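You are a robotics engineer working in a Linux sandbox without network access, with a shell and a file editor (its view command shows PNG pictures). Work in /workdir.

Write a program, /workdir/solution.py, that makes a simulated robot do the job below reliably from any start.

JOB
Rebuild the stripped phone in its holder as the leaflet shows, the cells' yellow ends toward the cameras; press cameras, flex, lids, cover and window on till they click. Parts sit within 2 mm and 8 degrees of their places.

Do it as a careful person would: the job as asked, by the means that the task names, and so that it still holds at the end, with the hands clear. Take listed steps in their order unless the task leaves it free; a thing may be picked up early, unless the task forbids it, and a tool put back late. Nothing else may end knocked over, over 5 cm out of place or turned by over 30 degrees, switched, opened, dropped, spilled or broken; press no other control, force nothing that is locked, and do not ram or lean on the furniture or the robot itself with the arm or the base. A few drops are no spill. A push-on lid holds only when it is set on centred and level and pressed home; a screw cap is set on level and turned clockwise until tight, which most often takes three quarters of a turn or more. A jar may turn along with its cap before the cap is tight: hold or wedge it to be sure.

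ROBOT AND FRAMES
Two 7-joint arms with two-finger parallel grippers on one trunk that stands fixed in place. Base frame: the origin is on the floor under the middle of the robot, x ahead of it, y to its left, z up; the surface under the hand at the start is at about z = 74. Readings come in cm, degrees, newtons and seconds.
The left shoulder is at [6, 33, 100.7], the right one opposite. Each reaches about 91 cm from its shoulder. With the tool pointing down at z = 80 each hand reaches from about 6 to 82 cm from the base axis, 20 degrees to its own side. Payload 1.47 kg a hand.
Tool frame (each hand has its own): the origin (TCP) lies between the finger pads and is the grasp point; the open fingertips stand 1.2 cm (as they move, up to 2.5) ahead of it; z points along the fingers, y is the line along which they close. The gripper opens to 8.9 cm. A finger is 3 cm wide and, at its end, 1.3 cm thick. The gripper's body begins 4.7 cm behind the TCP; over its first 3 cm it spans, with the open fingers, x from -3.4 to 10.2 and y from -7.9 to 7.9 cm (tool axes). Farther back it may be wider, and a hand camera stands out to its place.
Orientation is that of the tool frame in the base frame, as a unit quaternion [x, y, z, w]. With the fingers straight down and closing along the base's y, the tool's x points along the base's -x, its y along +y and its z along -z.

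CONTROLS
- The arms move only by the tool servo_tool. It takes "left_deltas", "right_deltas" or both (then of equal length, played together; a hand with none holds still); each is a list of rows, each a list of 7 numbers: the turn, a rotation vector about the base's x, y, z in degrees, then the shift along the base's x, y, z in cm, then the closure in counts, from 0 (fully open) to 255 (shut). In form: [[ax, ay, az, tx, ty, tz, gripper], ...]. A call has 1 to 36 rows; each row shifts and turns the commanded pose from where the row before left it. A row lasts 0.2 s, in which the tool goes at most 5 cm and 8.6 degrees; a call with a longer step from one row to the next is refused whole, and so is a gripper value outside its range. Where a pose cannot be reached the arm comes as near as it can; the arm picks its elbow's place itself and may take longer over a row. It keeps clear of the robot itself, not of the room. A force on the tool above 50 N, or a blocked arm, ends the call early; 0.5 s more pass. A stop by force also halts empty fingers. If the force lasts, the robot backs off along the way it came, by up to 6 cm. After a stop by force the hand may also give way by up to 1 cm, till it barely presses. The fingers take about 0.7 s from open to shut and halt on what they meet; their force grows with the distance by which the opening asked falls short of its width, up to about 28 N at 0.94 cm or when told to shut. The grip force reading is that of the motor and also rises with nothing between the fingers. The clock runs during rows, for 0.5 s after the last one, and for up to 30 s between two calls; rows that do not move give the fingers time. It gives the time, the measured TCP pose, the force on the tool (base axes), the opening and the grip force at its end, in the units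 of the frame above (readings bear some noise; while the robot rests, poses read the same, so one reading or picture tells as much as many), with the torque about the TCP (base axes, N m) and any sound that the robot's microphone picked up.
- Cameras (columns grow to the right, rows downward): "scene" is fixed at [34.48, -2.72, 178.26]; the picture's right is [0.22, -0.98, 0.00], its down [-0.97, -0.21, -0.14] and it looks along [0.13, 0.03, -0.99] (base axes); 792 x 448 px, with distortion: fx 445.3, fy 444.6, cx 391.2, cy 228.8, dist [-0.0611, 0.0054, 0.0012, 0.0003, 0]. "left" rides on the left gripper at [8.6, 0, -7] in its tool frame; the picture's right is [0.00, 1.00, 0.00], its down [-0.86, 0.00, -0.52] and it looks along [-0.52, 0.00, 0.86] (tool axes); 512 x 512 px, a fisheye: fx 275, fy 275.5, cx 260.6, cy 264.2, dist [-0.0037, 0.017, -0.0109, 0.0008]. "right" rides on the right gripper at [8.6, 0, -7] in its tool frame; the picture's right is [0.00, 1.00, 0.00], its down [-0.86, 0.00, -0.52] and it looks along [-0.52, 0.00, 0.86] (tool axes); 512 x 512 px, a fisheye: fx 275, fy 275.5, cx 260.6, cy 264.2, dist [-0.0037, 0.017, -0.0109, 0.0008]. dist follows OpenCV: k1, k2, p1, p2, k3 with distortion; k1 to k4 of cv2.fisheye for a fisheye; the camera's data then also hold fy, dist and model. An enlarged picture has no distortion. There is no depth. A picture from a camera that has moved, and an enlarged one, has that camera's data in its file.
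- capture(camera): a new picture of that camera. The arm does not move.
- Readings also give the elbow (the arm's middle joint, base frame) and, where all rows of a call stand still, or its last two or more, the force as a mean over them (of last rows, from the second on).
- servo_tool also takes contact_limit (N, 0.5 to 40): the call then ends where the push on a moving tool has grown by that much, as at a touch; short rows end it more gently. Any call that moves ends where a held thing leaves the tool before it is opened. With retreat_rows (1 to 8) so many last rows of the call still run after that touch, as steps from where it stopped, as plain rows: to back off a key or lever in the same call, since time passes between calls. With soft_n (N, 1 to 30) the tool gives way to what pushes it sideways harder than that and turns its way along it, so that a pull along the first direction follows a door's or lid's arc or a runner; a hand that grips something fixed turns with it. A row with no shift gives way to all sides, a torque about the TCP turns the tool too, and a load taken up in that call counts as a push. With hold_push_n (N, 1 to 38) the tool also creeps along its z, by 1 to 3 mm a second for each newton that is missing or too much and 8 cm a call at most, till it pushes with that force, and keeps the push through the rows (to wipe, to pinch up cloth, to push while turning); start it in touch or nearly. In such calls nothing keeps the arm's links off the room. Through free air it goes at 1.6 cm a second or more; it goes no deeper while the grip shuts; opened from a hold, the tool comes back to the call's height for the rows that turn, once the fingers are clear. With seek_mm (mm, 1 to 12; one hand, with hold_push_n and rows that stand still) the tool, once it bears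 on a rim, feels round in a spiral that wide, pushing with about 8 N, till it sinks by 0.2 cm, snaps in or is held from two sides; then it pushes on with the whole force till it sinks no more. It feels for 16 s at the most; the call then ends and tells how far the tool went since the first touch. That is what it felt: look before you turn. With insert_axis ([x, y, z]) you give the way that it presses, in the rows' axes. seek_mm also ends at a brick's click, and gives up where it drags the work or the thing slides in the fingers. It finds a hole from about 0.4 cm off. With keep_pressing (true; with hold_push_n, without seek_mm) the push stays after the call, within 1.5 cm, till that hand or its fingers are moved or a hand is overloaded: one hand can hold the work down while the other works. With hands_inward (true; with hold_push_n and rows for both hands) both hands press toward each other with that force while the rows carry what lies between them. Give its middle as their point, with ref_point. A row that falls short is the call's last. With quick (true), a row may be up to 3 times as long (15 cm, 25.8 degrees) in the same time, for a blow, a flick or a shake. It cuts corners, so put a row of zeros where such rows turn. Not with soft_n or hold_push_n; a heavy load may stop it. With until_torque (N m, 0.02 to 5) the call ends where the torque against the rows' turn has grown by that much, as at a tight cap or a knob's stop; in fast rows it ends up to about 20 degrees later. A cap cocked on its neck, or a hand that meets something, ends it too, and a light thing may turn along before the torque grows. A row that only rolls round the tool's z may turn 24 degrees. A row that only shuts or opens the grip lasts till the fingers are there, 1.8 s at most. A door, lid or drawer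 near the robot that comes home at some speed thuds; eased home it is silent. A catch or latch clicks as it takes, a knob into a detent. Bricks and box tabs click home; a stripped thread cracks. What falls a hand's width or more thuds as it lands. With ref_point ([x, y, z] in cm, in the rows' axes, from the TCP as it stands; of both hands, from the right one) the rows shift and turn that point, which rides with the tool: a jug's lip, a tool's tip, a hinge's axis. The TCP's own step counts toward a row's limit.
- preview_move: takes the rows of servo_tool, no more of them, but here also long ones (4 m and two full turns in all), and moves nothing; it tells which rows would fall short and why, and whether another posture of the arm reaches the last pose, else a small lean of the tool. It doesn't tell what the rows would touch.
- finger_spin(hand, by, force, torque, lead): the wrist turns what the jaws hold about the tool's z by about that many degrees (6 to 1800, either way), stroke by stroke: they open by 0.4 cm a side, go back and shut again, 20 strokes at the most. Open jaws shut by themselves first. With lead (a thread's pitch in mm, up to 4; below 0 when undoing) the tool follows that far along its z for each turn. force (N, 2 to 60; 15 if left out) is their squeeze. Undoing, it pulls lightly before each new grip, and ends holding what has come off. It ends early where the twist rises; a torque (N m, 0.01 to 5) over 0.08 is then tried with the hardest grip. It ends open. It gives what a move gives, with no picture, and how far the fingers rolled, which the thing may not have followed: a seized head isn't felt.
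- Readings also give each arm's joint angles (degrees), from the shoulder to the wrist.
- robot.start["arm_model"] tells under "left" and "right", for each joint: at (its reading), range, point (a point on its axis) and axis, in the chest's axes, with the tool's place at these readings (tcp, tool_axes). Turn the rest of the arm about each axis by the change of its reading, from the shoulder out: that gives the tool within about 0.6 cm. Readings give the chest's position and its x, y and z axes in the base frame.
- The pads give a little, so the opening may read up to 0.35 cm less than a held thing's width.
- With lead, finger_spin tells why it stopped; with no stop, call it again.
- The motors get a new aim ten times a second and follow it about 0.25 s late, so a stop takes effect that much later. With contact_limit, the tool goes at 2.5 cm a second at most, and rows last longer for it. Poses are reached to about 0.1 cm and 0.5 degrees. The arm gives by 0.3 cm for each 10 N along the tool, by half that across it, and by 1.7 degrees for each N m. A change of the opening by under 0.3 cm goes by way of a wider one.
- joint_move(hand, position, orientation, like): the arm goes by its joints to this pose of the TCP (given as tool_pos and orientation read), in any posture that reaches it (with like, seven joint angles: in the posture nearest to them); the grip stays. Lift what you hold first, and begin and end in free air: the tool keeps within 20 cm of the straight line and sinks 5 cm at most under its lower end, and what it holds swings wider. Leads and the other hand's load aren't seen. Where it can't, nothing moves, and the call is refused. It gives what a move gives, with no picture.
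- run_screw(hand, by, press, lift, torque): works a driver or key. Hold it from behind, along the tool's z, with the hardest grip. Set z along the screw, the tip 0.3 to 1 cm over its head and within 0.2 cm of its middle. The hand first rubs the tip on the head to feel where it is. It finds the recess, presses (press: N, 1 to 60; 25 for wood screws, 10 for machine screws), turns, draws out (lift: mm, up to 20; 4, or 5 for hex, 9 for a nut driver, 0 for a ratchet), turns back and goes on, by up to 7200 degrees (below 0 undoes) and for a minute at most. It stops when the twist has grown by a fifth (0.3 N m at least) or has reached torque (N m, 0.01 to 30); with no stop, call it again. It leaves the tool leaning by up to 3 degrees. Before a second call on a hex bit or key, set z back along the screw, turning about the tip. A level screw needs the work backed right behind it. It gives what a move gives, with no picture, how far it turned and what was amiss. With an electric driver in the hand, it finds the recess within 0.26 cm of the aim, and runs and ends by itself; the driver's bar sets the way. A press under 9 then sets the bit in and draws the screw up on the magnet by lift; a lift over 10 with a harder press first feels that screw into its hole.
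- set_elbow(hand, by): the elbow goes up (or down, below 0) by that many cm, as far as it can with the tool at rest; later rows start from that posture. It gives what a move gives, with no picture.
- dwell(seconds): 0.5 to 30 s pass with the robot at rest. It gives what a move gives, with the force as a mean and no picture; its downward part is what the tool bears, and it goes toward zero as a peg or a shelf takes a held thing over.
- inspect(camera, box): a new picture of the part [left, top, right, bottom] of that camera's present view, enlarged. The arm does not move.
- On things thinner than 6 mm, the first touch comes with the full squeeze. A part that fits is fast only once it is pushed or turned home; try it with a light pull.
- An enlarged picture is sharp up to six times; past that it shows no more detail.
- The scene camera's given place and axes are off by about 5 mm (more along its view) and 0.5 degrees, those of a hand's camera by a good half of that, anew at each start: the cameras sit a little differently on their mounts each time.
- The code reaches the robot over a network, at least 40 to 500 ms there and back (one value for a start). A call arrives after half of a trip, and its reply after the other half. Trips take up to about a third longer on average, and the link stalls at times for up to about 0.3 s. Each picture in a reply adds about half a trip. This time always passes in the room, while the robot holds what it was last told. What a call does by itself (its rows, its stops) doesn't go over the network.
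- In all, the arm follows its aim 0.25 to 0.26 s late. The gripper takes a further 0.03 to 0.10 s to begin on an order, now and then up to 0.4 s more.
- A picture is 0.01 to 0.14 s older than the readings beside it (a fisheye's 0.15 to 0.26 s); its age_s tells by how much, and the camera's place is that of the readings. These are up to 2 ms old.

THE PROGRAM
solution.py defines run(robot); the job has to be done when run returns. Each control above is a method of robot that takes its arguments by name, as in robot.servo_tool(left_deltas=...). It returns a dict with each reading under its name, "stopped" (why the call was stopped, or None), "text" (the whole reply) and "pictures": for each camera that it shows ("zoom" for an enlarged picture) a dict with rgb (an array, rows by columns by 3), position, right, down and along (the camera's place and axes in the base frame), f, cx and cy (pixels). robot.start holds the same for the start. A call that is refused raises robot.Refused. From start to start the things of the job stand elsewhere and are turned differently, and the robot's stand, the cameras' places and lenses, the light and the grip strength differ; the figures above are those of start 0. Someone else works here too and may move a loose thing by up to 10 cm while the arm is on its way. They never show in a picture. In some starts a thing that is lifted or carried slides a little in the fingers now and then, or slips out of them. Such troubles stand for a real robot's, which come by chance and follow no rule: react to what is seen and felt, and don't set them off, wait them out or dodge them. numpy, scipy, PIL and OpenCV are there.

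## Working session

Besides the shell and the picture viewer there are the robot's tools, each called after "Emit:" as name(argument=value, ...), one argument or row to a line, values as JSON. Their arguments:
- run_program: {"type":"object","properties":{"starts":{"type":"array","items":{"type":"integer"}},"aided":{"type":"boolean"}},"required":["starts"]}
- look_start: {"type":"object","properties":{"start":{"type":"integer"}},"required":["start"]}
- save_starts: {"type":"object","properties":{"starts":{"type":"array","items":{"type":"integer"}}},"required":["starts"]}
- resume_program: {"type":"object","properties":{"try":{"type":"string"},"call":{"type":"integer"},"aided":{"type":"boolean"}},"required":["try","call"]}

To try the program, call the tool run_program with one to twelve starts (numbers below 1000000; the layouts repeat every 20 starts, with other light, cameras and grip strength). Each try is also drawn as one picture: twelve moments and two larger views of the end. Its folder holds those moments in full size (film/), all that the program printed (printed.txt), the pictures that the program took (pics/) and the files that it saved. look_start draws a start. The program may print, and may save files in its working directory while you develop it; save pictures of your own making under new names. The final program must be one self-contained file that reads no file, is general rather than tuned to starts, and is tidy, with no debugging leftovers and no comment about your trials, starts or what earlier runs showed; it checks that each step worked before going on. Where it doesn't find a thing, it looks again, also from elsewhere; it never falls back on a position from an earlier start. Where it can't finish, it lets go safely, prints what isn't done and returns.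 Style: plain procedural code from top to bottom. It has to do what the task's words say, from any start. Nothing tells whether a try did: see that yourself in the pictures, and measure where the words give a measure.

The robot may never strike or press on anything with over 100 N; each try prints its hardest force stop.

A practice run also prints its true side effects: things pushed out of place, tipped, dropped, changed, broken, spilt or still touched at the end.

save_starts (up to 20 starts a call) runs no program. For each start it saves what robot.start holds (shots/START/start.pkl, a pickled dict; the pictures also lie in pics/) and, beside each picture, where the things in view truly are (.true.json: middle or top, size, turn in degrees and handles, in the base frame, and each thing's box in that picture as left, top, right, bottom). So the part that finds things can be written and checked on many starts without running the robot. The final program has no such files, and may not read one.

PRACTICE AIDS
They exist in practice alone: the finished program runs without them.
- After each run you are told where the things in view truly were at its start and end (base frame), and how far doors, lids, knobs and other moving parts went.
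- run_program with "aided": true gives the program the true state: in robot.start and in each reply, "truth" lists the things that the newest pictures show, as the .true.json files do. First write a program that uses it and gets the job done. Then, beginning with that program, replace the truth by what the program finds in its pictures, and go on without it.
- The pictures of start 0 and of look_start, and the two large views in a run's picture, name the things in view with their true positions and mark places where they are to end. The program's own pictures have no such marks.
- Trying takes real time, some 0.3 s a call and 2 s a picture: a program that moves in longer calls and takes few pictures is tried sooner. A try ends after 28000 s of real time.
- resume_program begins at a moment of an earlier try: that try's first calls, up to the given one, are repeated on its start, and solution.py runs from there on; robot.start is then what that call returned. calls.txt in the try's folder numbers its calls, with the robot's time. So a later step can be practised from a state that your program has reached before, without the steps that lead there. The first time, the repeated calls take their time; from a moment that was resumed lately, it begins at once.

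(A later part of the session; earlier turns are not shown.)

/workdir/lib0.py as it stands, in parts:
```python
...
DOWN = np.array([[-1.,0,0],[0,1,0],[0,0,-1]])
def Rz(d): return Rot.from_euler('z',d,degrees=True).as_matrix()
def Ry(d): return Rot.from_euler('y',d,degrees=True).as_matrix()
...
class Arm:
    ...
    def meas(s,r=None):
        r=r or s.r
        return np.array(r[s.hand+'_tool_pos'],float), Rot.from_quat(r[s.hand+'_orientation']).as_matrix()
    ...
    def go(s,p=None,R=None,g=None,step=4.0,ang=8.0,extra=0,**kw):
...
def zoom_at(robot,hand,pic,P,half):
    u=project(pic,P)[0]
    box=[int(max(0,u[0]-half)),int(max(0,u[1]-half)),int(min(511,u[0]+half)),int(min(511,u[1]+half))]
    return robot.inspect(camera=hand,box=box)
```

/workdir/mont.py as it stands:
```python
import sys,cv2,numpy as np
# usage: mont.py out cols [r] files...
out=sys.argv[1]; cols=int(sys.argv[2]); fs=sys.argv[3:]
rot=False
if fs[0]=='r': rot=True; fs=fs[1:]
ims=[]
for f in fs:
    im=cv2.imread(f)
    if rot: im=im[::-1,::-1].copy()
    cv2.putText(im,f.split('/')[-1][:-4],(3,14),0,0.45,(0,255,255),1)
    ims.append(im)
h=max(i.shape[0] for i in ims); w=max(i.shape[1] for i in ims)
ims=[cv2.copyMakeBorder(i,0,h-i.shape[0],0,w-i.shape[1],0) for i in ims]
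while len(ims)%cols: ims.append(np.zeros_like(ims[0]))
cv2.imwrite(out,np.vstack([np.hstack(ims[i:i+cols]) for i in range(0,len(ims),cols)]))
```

Emit:
run_program(
  starts=[0],
  aided=true,
)

```text
start 0: the program crashed; ended at 24 s after 28 calls; force stops 0; side effects: none; picture: runs/005_start0/film.png
truly, at the start (base frame, cm): battery cell middle [50.4, -20.3, 74.3], turned 76.0 degrees; battery cell middle [48.6, 17.2, 74.3], turned -134.0 degrees; earpiece middle [73.3, -13.8, 74.3], turned -9.0 degrees; main board middle [66.1, 20.4, 74.3], turned 138.0 degrees; usb board middle [54.8, 19.4, 74.3], turned 140.0 degrees; loudspeaker middle [40.8, 0.5, 74.3], turned 135.0 degrees; vibration motor middle [43.1, -14.0, 74.3], turned 133.0 degrees; front camera middle [65.0, -20.2, 74.3], turned 32.0 degrees; wide camera middle [57.1, -13.8, 74.4], turned -172.0 degrees; zoom camera middle [43.9, 24.8, 74.4], turned 138.0 degrees; flex bridge middle [63.3, -12.5, 74.3], turned 46.0 degrees; copper shield lid middle [41.0, 1.7, 74.6], turned -139.0 degrees; speaker lid middle [49.4, 9.0, 74.2], turned 138.0 degrees; teal back cover middle [64.4, -28.9, 74.5], turned 87.0 degrees; camera window middle [72.6, -19.9, 74.2], turned 155.0 degrees; end guide middle [54.2, 42.5, 75.1], turned -88.0 degrees
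truly, at the end (base frame, cm): battery cell middle [50.4, -20.3, 74.3], turned 76.0 degrees; battery cell middle [48.6, 17.2, 74.3], turned -134.0 degrees; earpiece middle [73.3, -13.8, 74.3], turned -9.0 degrees; main board middle [66.1, 20.4, 74.3], turned 138.0 degrees; usb board middle [54.8, 19.4, 74.3], turned 140.0 degrees; loudspeaker middle [40.8, 0.5, 74.3], turned 135.0 degrees; vibration motor middle [43.1, -14.0, 74.3], turned 133.0 degrees; front camera middle [65.0, -20.2, 74.3], turned 32.0 degrees; wide camera middle [57.1, -13.8, 74.4], turned -172.0 degrees; zoom camera middle [43.9, 24.8, 74.4], turned 138.0 degrees; flex bridge middle [63.3, -12.5, 74.3], turned 46.0 degrees; copper shield lid middle [41.0, 1.7, 74.6], turned -139.0 degrees; speaker lid middle [49.4, 9.0, 74.2], turned 138.0 degrees; teal back cover middle [64.4, -28.9, 74.5], turned 87.0 degrees; camera window middle [72.6, -19.9, 74.2], turned 155.0 degrees; phone leaflet middle [88.7, -9.7, 87.3], turned -82.0 degrees
battery cell
battery cell
earpiece
Traceback (most recent call last):
  File "solution.py", line 64, in run
    zoom_at(robot,'right',pic,c,max(40,big*0.65/d*275))
    ~~~~~~~^^^^^^^^^^^^^^^^^^^^^^^^^^^^^^^^^^^^^^^^^^^^
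  File "solution.py", line 42, in zoom_at
    return robot.inspect(camera=hand,box=box)
           ~~~~~~~~~~~~~^^^^^^^^^^^^^^^^^^^^^
Refused: 537 is not a number from 0 to 512
```

```bash
cd /workdir; P=runs/005_start0/pics; Z=($(ls $P/*zoom.png)); python3 mont.py tmp/m.png 3 r ${Z[0]} ${Z[1]} ${Z[6]} ${Z[7]} ${Z[2]} ${Z[3]};  python3 mont.py tmp/m2.png 3 r ${Z[8]} ${Z[9]} ${Z[4]} ${Z[5]} ${Z[10]} ${Z[11]}; cat runs/005_start0/calls.txt | tail -12
```

```text
16 12.2 s servo_tool
17 13.9 s servo_tool
18 14.1 s capture
19 14.4 s inspect
20 17.4 s servo_tool
21 17.6 s capture
22 17.9 s inspect
23 21.4 s servo_tool
24 21.6 s capture
25 21.9 s inspect
26 23.7 s servo_tool
27 23.9 s capture
```

View /workdir/tmp/m.png

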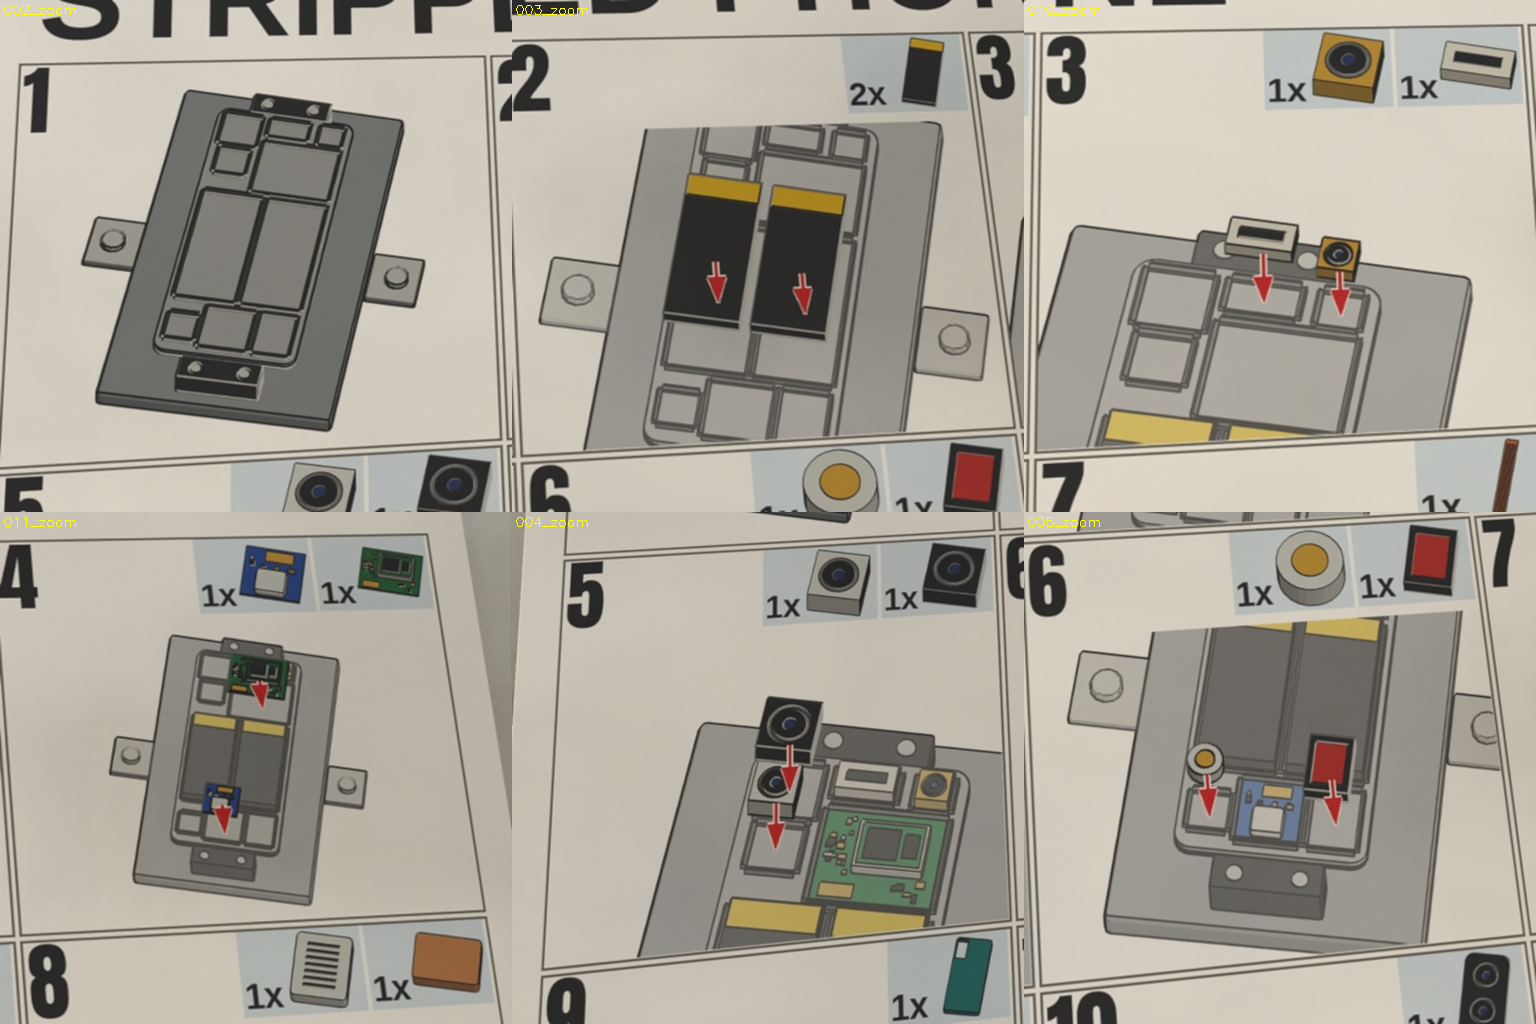

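View /workdir/tmp/m2.png

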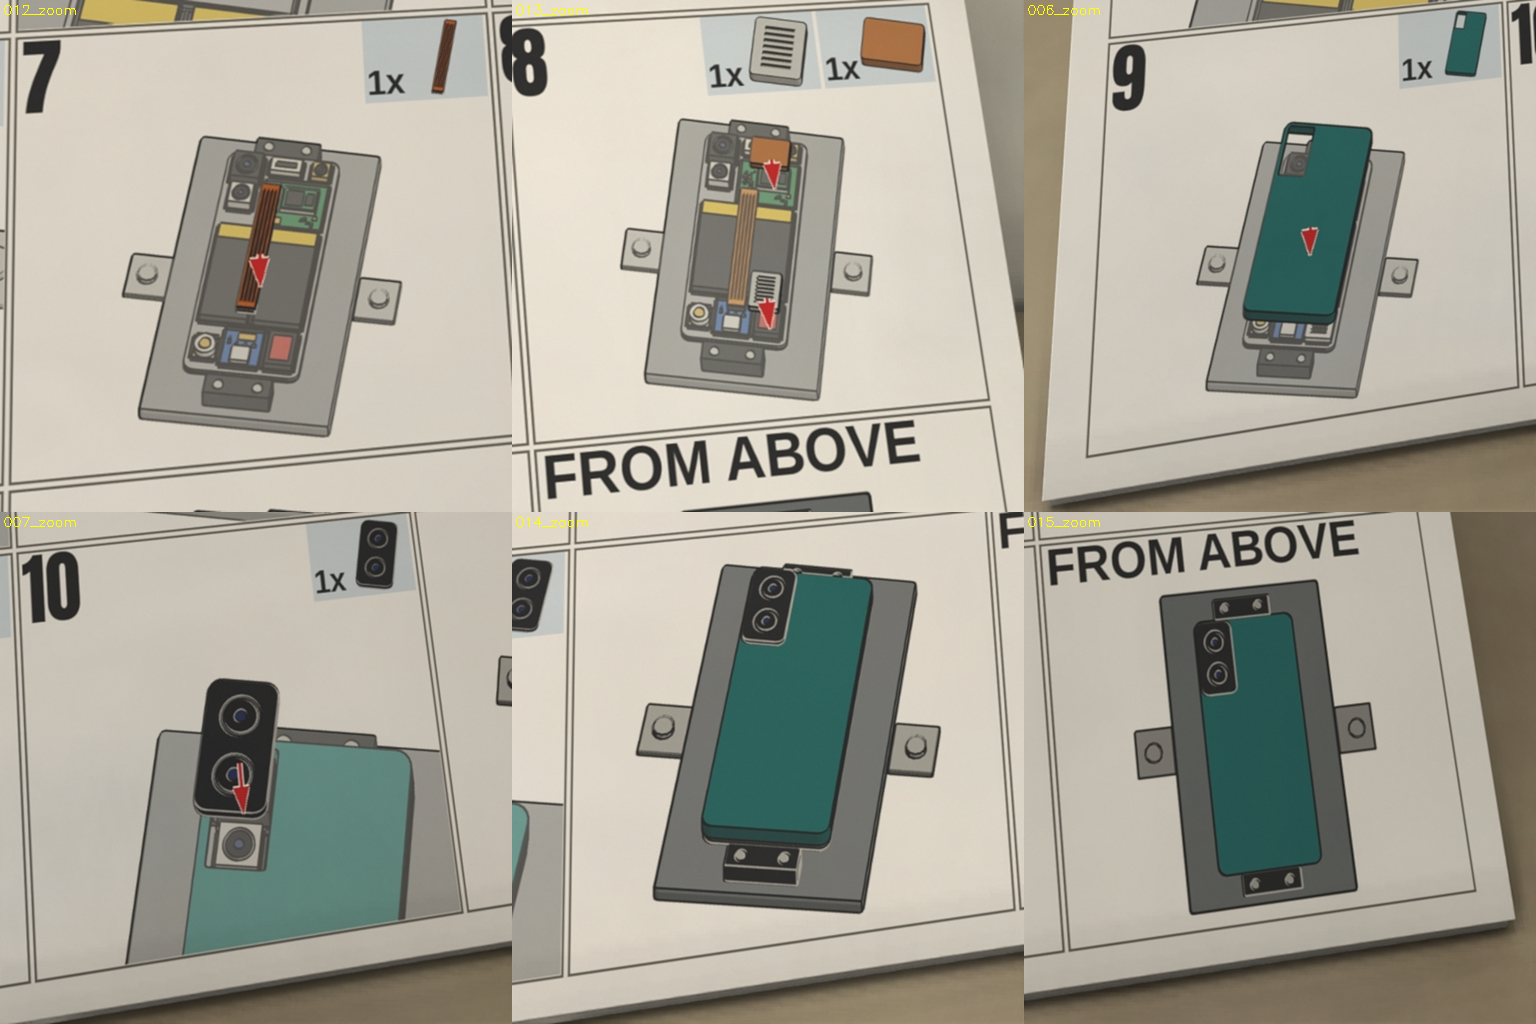

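```bash
cd /workdir; cat > ex2.py <<'EOF'
def run(robot):
    r=robot.start
    A=Arm(robot,'right',r)
    L=Arm(robot,'left',r)
    T=[t for t in robot.start['truth'] if t['name'] not in('end guide',)]
    for arm,hand,sel in ((A,'right',lambda c:c[1]<5),(L,'left',lambda c:c[1]>=5)):
      for t in T:
        c=np.array(t['centre'])
        if not sel(c): continue
        big=max(t['size'])
        h=2 if big<8 else 6
        arm.go([c[0]+1,c[1],74+h+3],DOWN,extra=1)
        pic=robot.capture(camera=hand)['pictures'][hand]
        d=np.linalg.norm(c-pic['position'])
        zoom_at(robot,hand,pic,c,max(40,big*0.65/d*275))
        print(t['name'],arm.meas()[0]-arm.p)
      if hand=='right':
        arm.go([56,0,83],DOWN,extra=1)
        pic=robot.capture(camera=hand)['pictures'][hand]
        for x in (49.5,53.5,57.5):
            arm.go([x+8.6,0,83],DOWN,extra=1)
            pic=robot.capture(camera=hand)['pictures'][hand]
            zoom_at(robot,hand,pic,[x,0,75.5],60)
        arm.go([50,-30,100],g=255,extra=3)
        print(arm.r['text'])
        pic=robot.capture(camera=hand)['pictures'][hand]
        robot.inspect(camera=hand,box=[200,260,320,380])
        robot.capture(camera='scene')
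EOF
cat lib0.py ex2.py > solution.py
```

```text
(no output)
```

Emit:
run_program(
  starts=[0],
  aided=true,
)

```text
start 0: the program ran to its end; ended at 52 s after 60 calls; force stops 0; side effects: none; picture: runs/006_start0/film.png
truly, at the start (base frame, cm): battery cell middle [50.4, -20.3, 74.3], turned 76.0 degrees; battery cell middle [48.6, 17.2, 74.3], turned -134.0 degrees; earpiece middle [73.3, -13.8, 74.3], turned -9.0 degrees; main board middle [66.1, 20.4, 74.3], turned 138.0 degrees; usb board middle [54.8, 19.4, 74.3], turned 140.0 degrees; loudspeaker middle [40.8, 0.5, 74.3], turned 135.0 degrees; vibration motor middle [43.1, -14.0, 74.3], turned 133.0 degrees; front camera middle [65.0, -20.2, 74.3], turned 32.0 degrees; wide camera middle [57.1, -13.8, 74.4], turned -172.0 degrees; zoom camera middle [43.9, 24.8, 74.4], turned 138.0 degrees; flex bridge middle [63.3, -12.5, 74.3], turned 46.0 degrees; copper shield lid middle [41.0, 1.7, 74.6], turned -139.0 degrees; speaker lid middle [49.4, 9.0, 74.2], turned 138.0 degrees; teal back cover middle [64.4, -28.9, 74.5], turned 87.0 degrees; camera window middle [72.6, -19.9, 74.2], turned 155.0 degrees; end guide middle [54.2, 42.5, 75.1], turned -88.0 degrees
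truly, at the end (base frame, cm): battery cell middle [50.4, -20.3, 74.3], turned 76.0 degrees; battery cell middle [48.6, 17.2, 74.3], turned -134.0 degrees; earpiece middle [73.3, -13.8, 74.3], turned -9.0 degrees; main board middle [66.1, 20.4, 74.3], turned 138.0 degrees; usb board middle [54.8, 19.4, 74.3], turned 140.0 degrees; loudspeaker middle [40.8, 0.5, 74.3], turned 135.0 degrees; vibration motor middle [43.1, -14.0, 74.3], turned 133.0 degrees; front camera middle [65.0, -20.2, 74.3], turned 32.0 degrees; wide camera middle [57.1, -13.8, 74.4], turned -172.0 degrees; zoom camera middle [43.9, 24.8, 74.4], turned 138.0 degrees; flex bridge middle [63.3, -12.5, 74.3], turned 46.0 degrees; copper shield lid middle [41.0, 1.7, 74.6], turned -139.0 degrees; speaker lid middle [49.4, 9.0, 74.2], turned 138.0 degrees; teal back cover middle [64.4, -28.9, 74.5], turned 87.0 degrees; camera window middle [72.6, -19.9, 74.2], turned 155.0 degrees; parts rest middle [68.5, 0.0, 74.5], turned -90.0 degrees
battery cell [-0.02 -0.12  0.02]
earpiece [ 0.08  0.22 -0.09]
loudspeaker [-0.33  0.06 -0.05]
vibration motor [-0.03 -0.04 -0.07]
front camera [-0.05 -0.1  -0.14]
wide camera [ 0.   -0.14 -0.04]
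flex bridge [ 0.24 -0.14 -0.05]
copper shield lid [0.11 0.01 0.  ]
teal back cover [ 0.07 -0.17 -0.14]
camera window [-0.15  0.1   0.15]
t: 38.6
left_tool_pos: [54.96, 31.33, 101.41]
left_orientation: [-0.001, 1.0, 0.0, 0.0]
left_wrist_force: [-0.5, -0.3, -0.2]
left_mean force: [-0.1, 0.11, 0.03]
left_torque: [0.01, -0.02, -0.02]
left_width: 8.88
left_finger_force: 0.1
left_joint angles: [105.7, -34.3, -85.2, 104.3, -34.7, 80.9, -152.1]
left_elbow: [15.49, 47.09, 125.26]
right_tool_pos: [49.87, -30.29, 100.0]
right_orientation: [-0.001, 1.0, -0.001, 0.0]
right_wrist_force: [-0.3, 0.0, -0.1]
right_mean force: [-0.22, -0.35, 0.19]
right_torque: [0.05, 0.01, -0.01]
right_width: 0.01
right_finger_force: 22.9
right_joint angles: [14.0, -7.0, -9.8, 118.9, -1.3, 68.0, -175.3]
right_elbow: [7.53, -33.87, 130.49]
right joints allow a turn about the tool's z of: [350.0, 0.0]
chest position: [-0.01, -0.07, 100.59]
chest axes: [[1.0, 0.0, 0.0], [0.0, 1.0, 0.0], [0.0, 0.0, 1.0]]
battery cell [ 0.05 -0.03 -0.29]
main board [-0.24  0.01  0.06]
usb board [-0.06  0.11 -0.04]
zoom camera [-0.09  0.16  0.03]
speaker lid [ 0.11 -0.01 -0.09]
```

```bash
cd /workdir; P=runs/006_start0/pics; Z=($(ls $P/*zoom.png)); echo ${#Z[@]}; python3 mont.py tmp/m.png 3 r ${Z[@]:0:9};  python3 mont.py tmp/m2.png 3 r ${Z[9]} ${Z[@]:14:5} ${Z[@]:10:3}; python3 mont.py tmp/m3.png 3 r ${Z[13]} $(ls $P/*right.png | tail -2)
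```

```text
19
```

View /workdir/tmp/m.png

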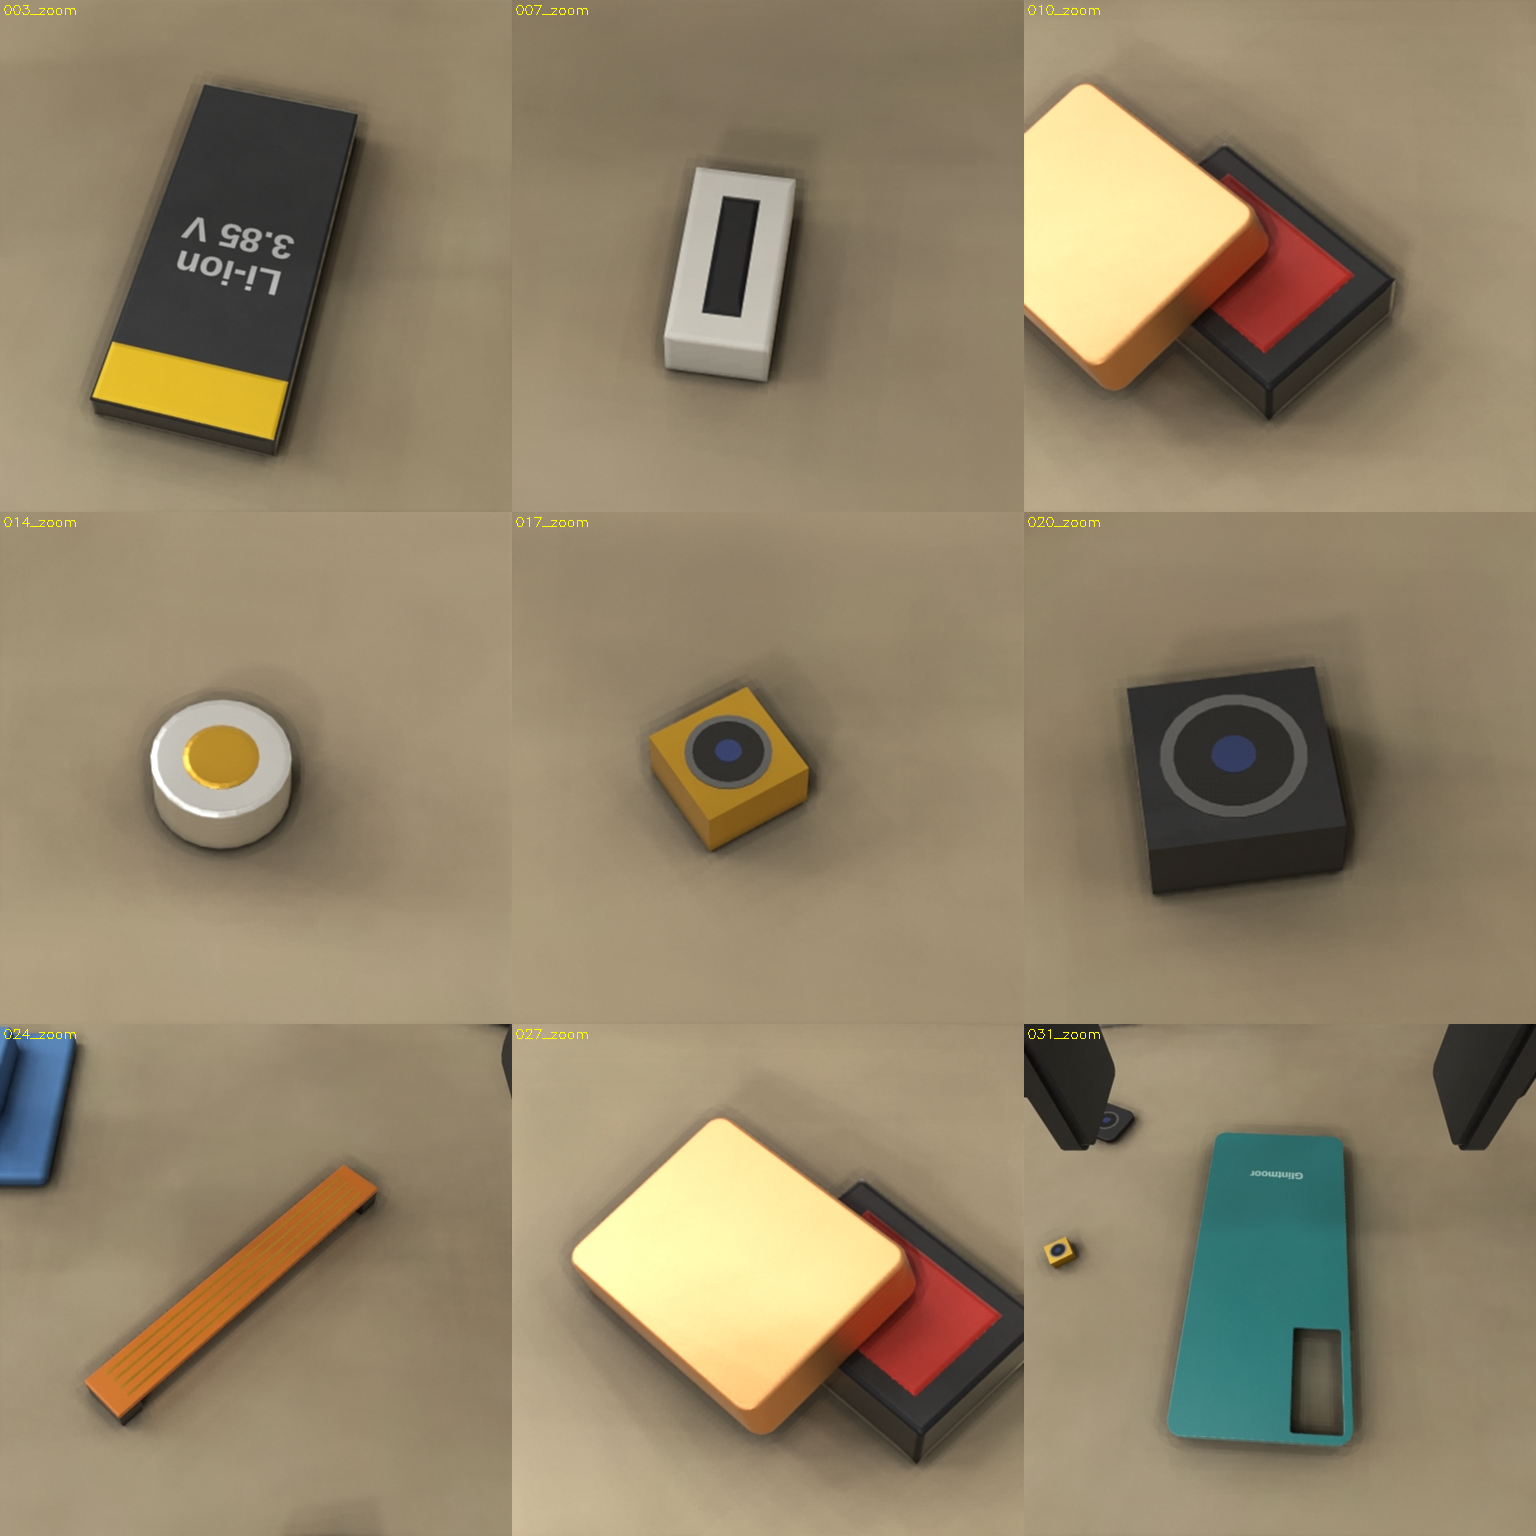

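View /workdir/tmp/m2.png

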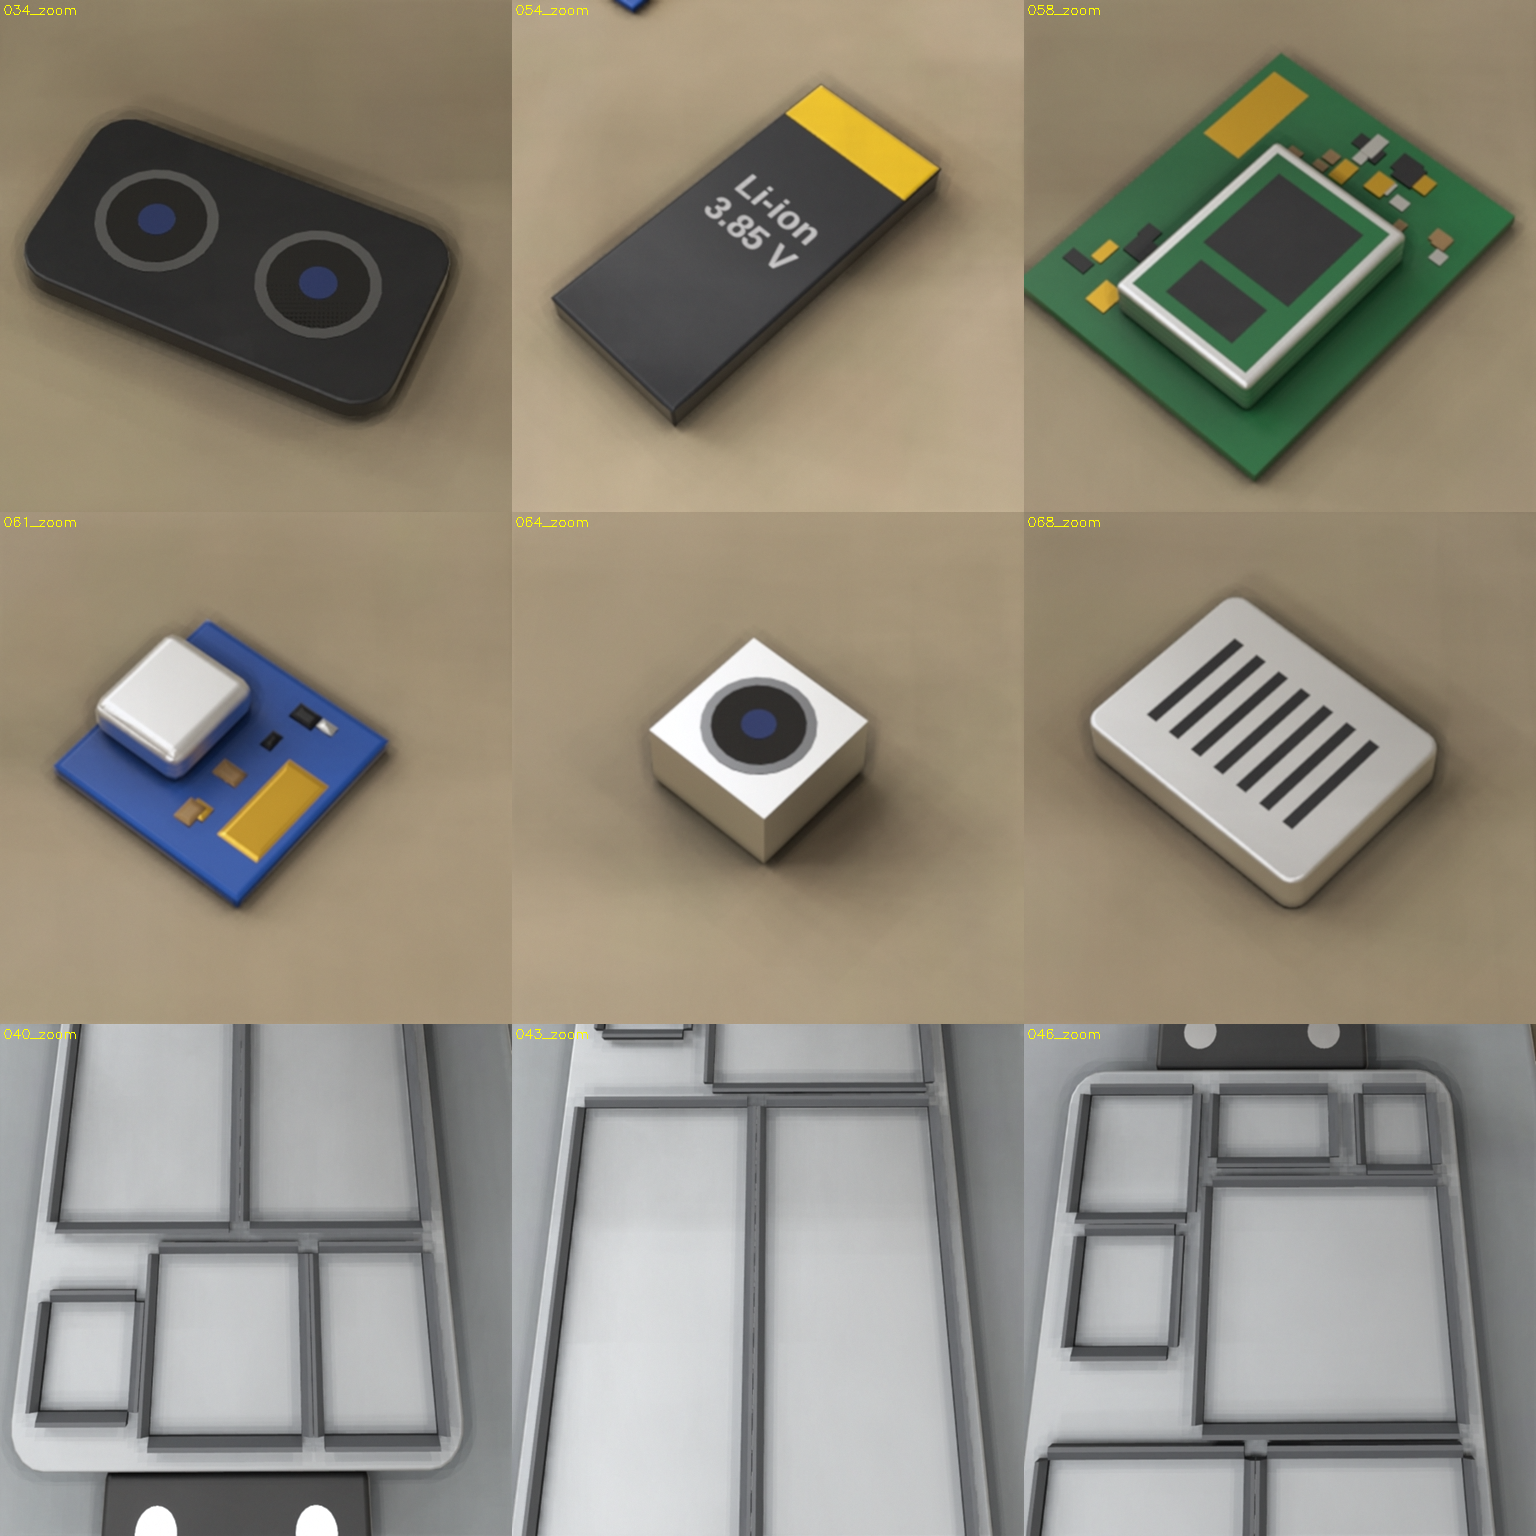

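View /workdir/tmp/m3.png

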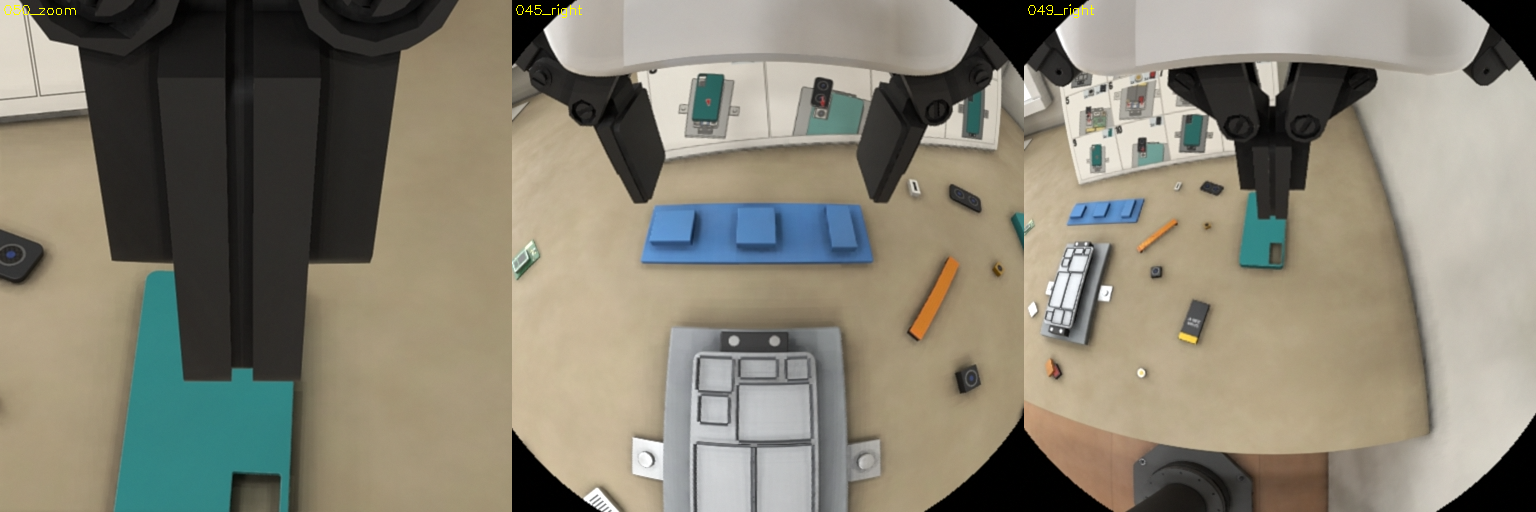

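```bash
cd /workdir; cat > ex3.py <<'EOF'
def run(robot):
    np.set_printoptions(precision=3,suppress=True,linewidth=200)
    r=robot.start
    A=Arm(robot,'right',r)
    L=Arm(robot,'left',r)
    def rep(tag,r=None):
        r=r or A.r
        p,R=A.meas(r)
        print(tag,'t',r['t'],'err',p-A.p,Rot.from_matrix(R@A.R.T).as_rotvec(degrees=True),'w',r['right_width'],'ff',r['right_finger_force'],'F',r['right_wrist_force'],r.get('right_mean force'))
    A.go([50,-8,90],DOWN); rep('move')
    for i in range(4): rep('dwell',robot.dwell(seconds=0.5))
    for i in range(3): A.go(); rep('zero row')
    for i in range(5): A.go(A.p+[0.05,0,0]); rep('x+.05')
    for i in range(5): A.go(A.p+[-0.05,0,0]); rep('x-.05')
    for i in range(4): A.go(A.p+[0,0.05,0]); rep('y+.05')
    for i in range(4): A.go(A.p+[0,0,-0.05]); rep('z-.05')
    A.go([48,-11,80],DOWN); rep('move')
    for i in range(2): rep('dwell',robot.dwell(seconds=0.5))
    for g in (0,40,80,120,160,180,200,220,240,255):
        A.go([48,-11,77.5],DOWN,g=g,extra=2); rep('g%d'%g)
        r=A.go([48,-11,74.5],step=0.15,contact_limit=3)
        p,R=A.meas(); print('   touch',p,r['right_wrist_force'],r['right_width'])
        r=robot.dwell(seconds=0.5); print('   after',A.meas(r)[0],r.get('right_mean force'))
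        if g==0: print(A.r['text'])
    # side views of the right gripper
    A.go([50,-8,92],DOWN,g=200)
    L.go([50,10,92],Rz(-90)@Ry(-35)@DOWN,g=0)
    print(L.r['text'])
    pic=robot.capture(camera='left')['pictures']['left']
    zoom_at(robot,'left',pic,[50,-8,91],45)
    A.go([50,-8,92],Rz(90)@DOWN,g=200)
    zoom_at(robot,'left',pic,[50,-8,91],45)
    print(A.r['text'])
EOF
cat lib0.py ex3.py > solution.py
```

```text
(no output)
```

Emit:
run_program(
  starts=[0],
  aided=true,
)

```text
start 0: the program ran to its end; ended at 90 s after 65 calls; force stops 0; side effects: none; picture: runs/007_start0/film.png
truly, at the start (base frame, cm): battery cell middle [50.4, -20.3, 74.3], turned 76.0 degrees; battery cell middle [48.6, 17.2, 74.3], turned -134.0 degrees; earpiece middle [73.3, -13.8, 74.3], turned -9.0 degrees; main board middle [66.1, 20.4, 74.3], turned 138.0 degrees; usb board middle [54.8, 19.4, 74.3], turned 140.0 degrees; loudspeaker middle [40.8, 0.5, 74.3], turned 135.0 degrees; vibration motor middle [43.1, -14.0, 74.3], turned 133.0 degrees; front camera middle [65.0, -20.2, 74.3], turned 32.0 degrees; wide camera middle [57.1, -13.8, 74.4], turned -172.0 degrees; zoom camera middle [43.9, 24.8, 74.4], turned 138.0 degrees; flex bridge middle [63.3, -12.5, 74.3], turned 46.0 degrees; copper shield lid middle [41.0, 1.7, 74.6], turned -139.0 degrees; speaker lid middle [49.4, 9.0, 74.2], turned 138.0 degrees; teal back cover middle [64.4, -28.9, 74.5], turned 87.0 degrees; camera window middle [72.6, -19.9, 74.2], turned 155.0 degrees; end guide middle [54.2, 42.5, 75.1], turned -88.0 degrees
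truly, at the end (base frame, cm): battery cell middle [50.4, -20.3, 74.3], turned 76.0 degrees; battery cell middle [48.6, 17.2, 74.3], turned -134.0 degrees; earpiece middle [73.3, -13.8, 74.3], turned -9.0 degrees; main board middle [66.1, 20.4, 74.3], turned 138.0 degrees; usb board middle [54.8, 19.4, 74.3], turned 140.0 degrees; loudspeaker middle [40.8, 0.5, 74.3], turned 135.0 degrees; vibration motor middle [43.1, -14.0, 74.3], turned 133.0 degrees; front camera middle [65.0, -20.2, 74.3], turned 32.0 degrees; wide camera middle [57.1, -13.8, 74.4], turned -172.0 degrees; zoom camera middle [43.9, 24.8, 74.4], turned 138.0 degrees; flex bridge middle [63.3, -12.5, 74.3], turned 46.0 degrees; copper shield lid middle [41.0, 1.7, 74.6], turned -139.0 degrees; speaker lid middle [49.4, 9.0, 74.2], turned 138.0 degrees; teal back cover middle [64.4, -28.9, 74.5], turned 87.0 degrees; camera window middle [72.6, -19.9, 74.2], turned 155.0 degrees; parts rest middle [68.5, 0.0, 74.5], turned -90.0 degrees
es on the row's line, as far along as the tool got
   touch [ 47.99 -11.01  76.57] [0.1, -0.1, 0.5] 0.55
   after [ 48.01 -11.01  76.58] [0.1, -0.22, 0.05]
g255 t 78.8 err [-0.04 -0.04 -0.18] [0. 0. 0.] w 0.0 ff 22.9 F [-0.2, -0.2, -0.9] [-0.17, 0.2, 0.12]
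STOP stopped in row 9 (right hand): the force on the tool changed by as much as was asked; the commanded pose now lies on the row's line, as far along as the tool got
   touch [ 48.01 -11.01  76.45] [-0.7, -0.1, 1.1] 0.0
   after [ 48.01 -11.02  76.45] [-0.04, 0.08, 0.13]
t: 86.7
left_tool_pos: [51.45, 16.34, 95.03]
left_orientation: [0.493, 0.842, -0.154, 0.156]
left_wrist_force: [0.5, -0.2, -0.5]
left_torque: [-0.03, -0.02, -0.02]
left_width: 8.88
left_finger_force: 0.0
left_joint angles: [129.8, -115.2, -53.3, 122.9, -89.4, 108.5, -175.4]
left_elbow: [27.33, 51.75, 90.89]
left hand out of reach, approached as far as the arm can: row 9 (row 9: joint 2, 7 at its end (1 is at the shoulder); short by 1.4 cm and 6.0 degrees)
right_tool_pos: [49.88, -8.02, 92.12]
right_orientation: [0.0, 1.0, 0.0, 0.0]
right_wrist_force: [0.4, -0.1, -0.5]
right_torque: [0.0, -0.01, 0.03]
right_width: 1.87
right_finger_force: 0.0
right_joint angles: [35.8, 9.3, -6.6, 113.5, 1.3, 57.3, -151.3]
right_elbow: [14.66, -27.79, 128.62]
left joints allow a turn about the tool's z of: [0.0, -350.0]
chest position: [-0.01, -0.07, 100.59]
chest axes: [[1.0, 0.0, 0.0], [0.0, 1.0, 0.0], [0.0, 0.0, 1.0]]
STOP stopped in row 9 (right hand): the arm was blocked; the commanded pose is now the measured one
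t: 89.8
left_tool_pos: [51.48, 16.35, 95.01]
left_orientation: [0.492, 0.843, -0.153, 0.154]
left_wrist_force: [-0.7, -0.3, -0.8]
left_torque: [0.01, -0.02, -0.02]
left_width: 8.88
left_finger_force: 0.1
left_joint angles: [129.8, -115.0, -53.3, 122.9, -89.3, 108.5, -175.3]
left_elbow: [27.33, 51.75, 90.89]
right_tool_pos: [49.97, -8.12, 92.02]
right_orientation: [-0.442, 0.897, -0.003, 0.002]
right_wrist_force: [-0.1, 0.1, 0.3]
right_torque: [-0.02, -0.01, -0.02]
right_width: 1.87
right_finger_force: 0.0
right_joint angles: [-39.2, 35.5, 81.1, 111.4, -38.8, 67.5, -175.8]
right_elbow: [23.0, -40.24, 124.02]
right joints allow a turn about the tool's z of: [360.0, -10.0]
the right forearm leant on something, up to 47 N
chest position: [0.0, -0.05, 100.59]
chest axes: [[1.0, 0.0, -0.0001], [0.0, 1.0, -0.0003], [0.0001, 0.0003, 1.0]]
stops so far: 1
stopped in row 9 (right hand): the arm was blocked; the commanded pose is now the measured one
```

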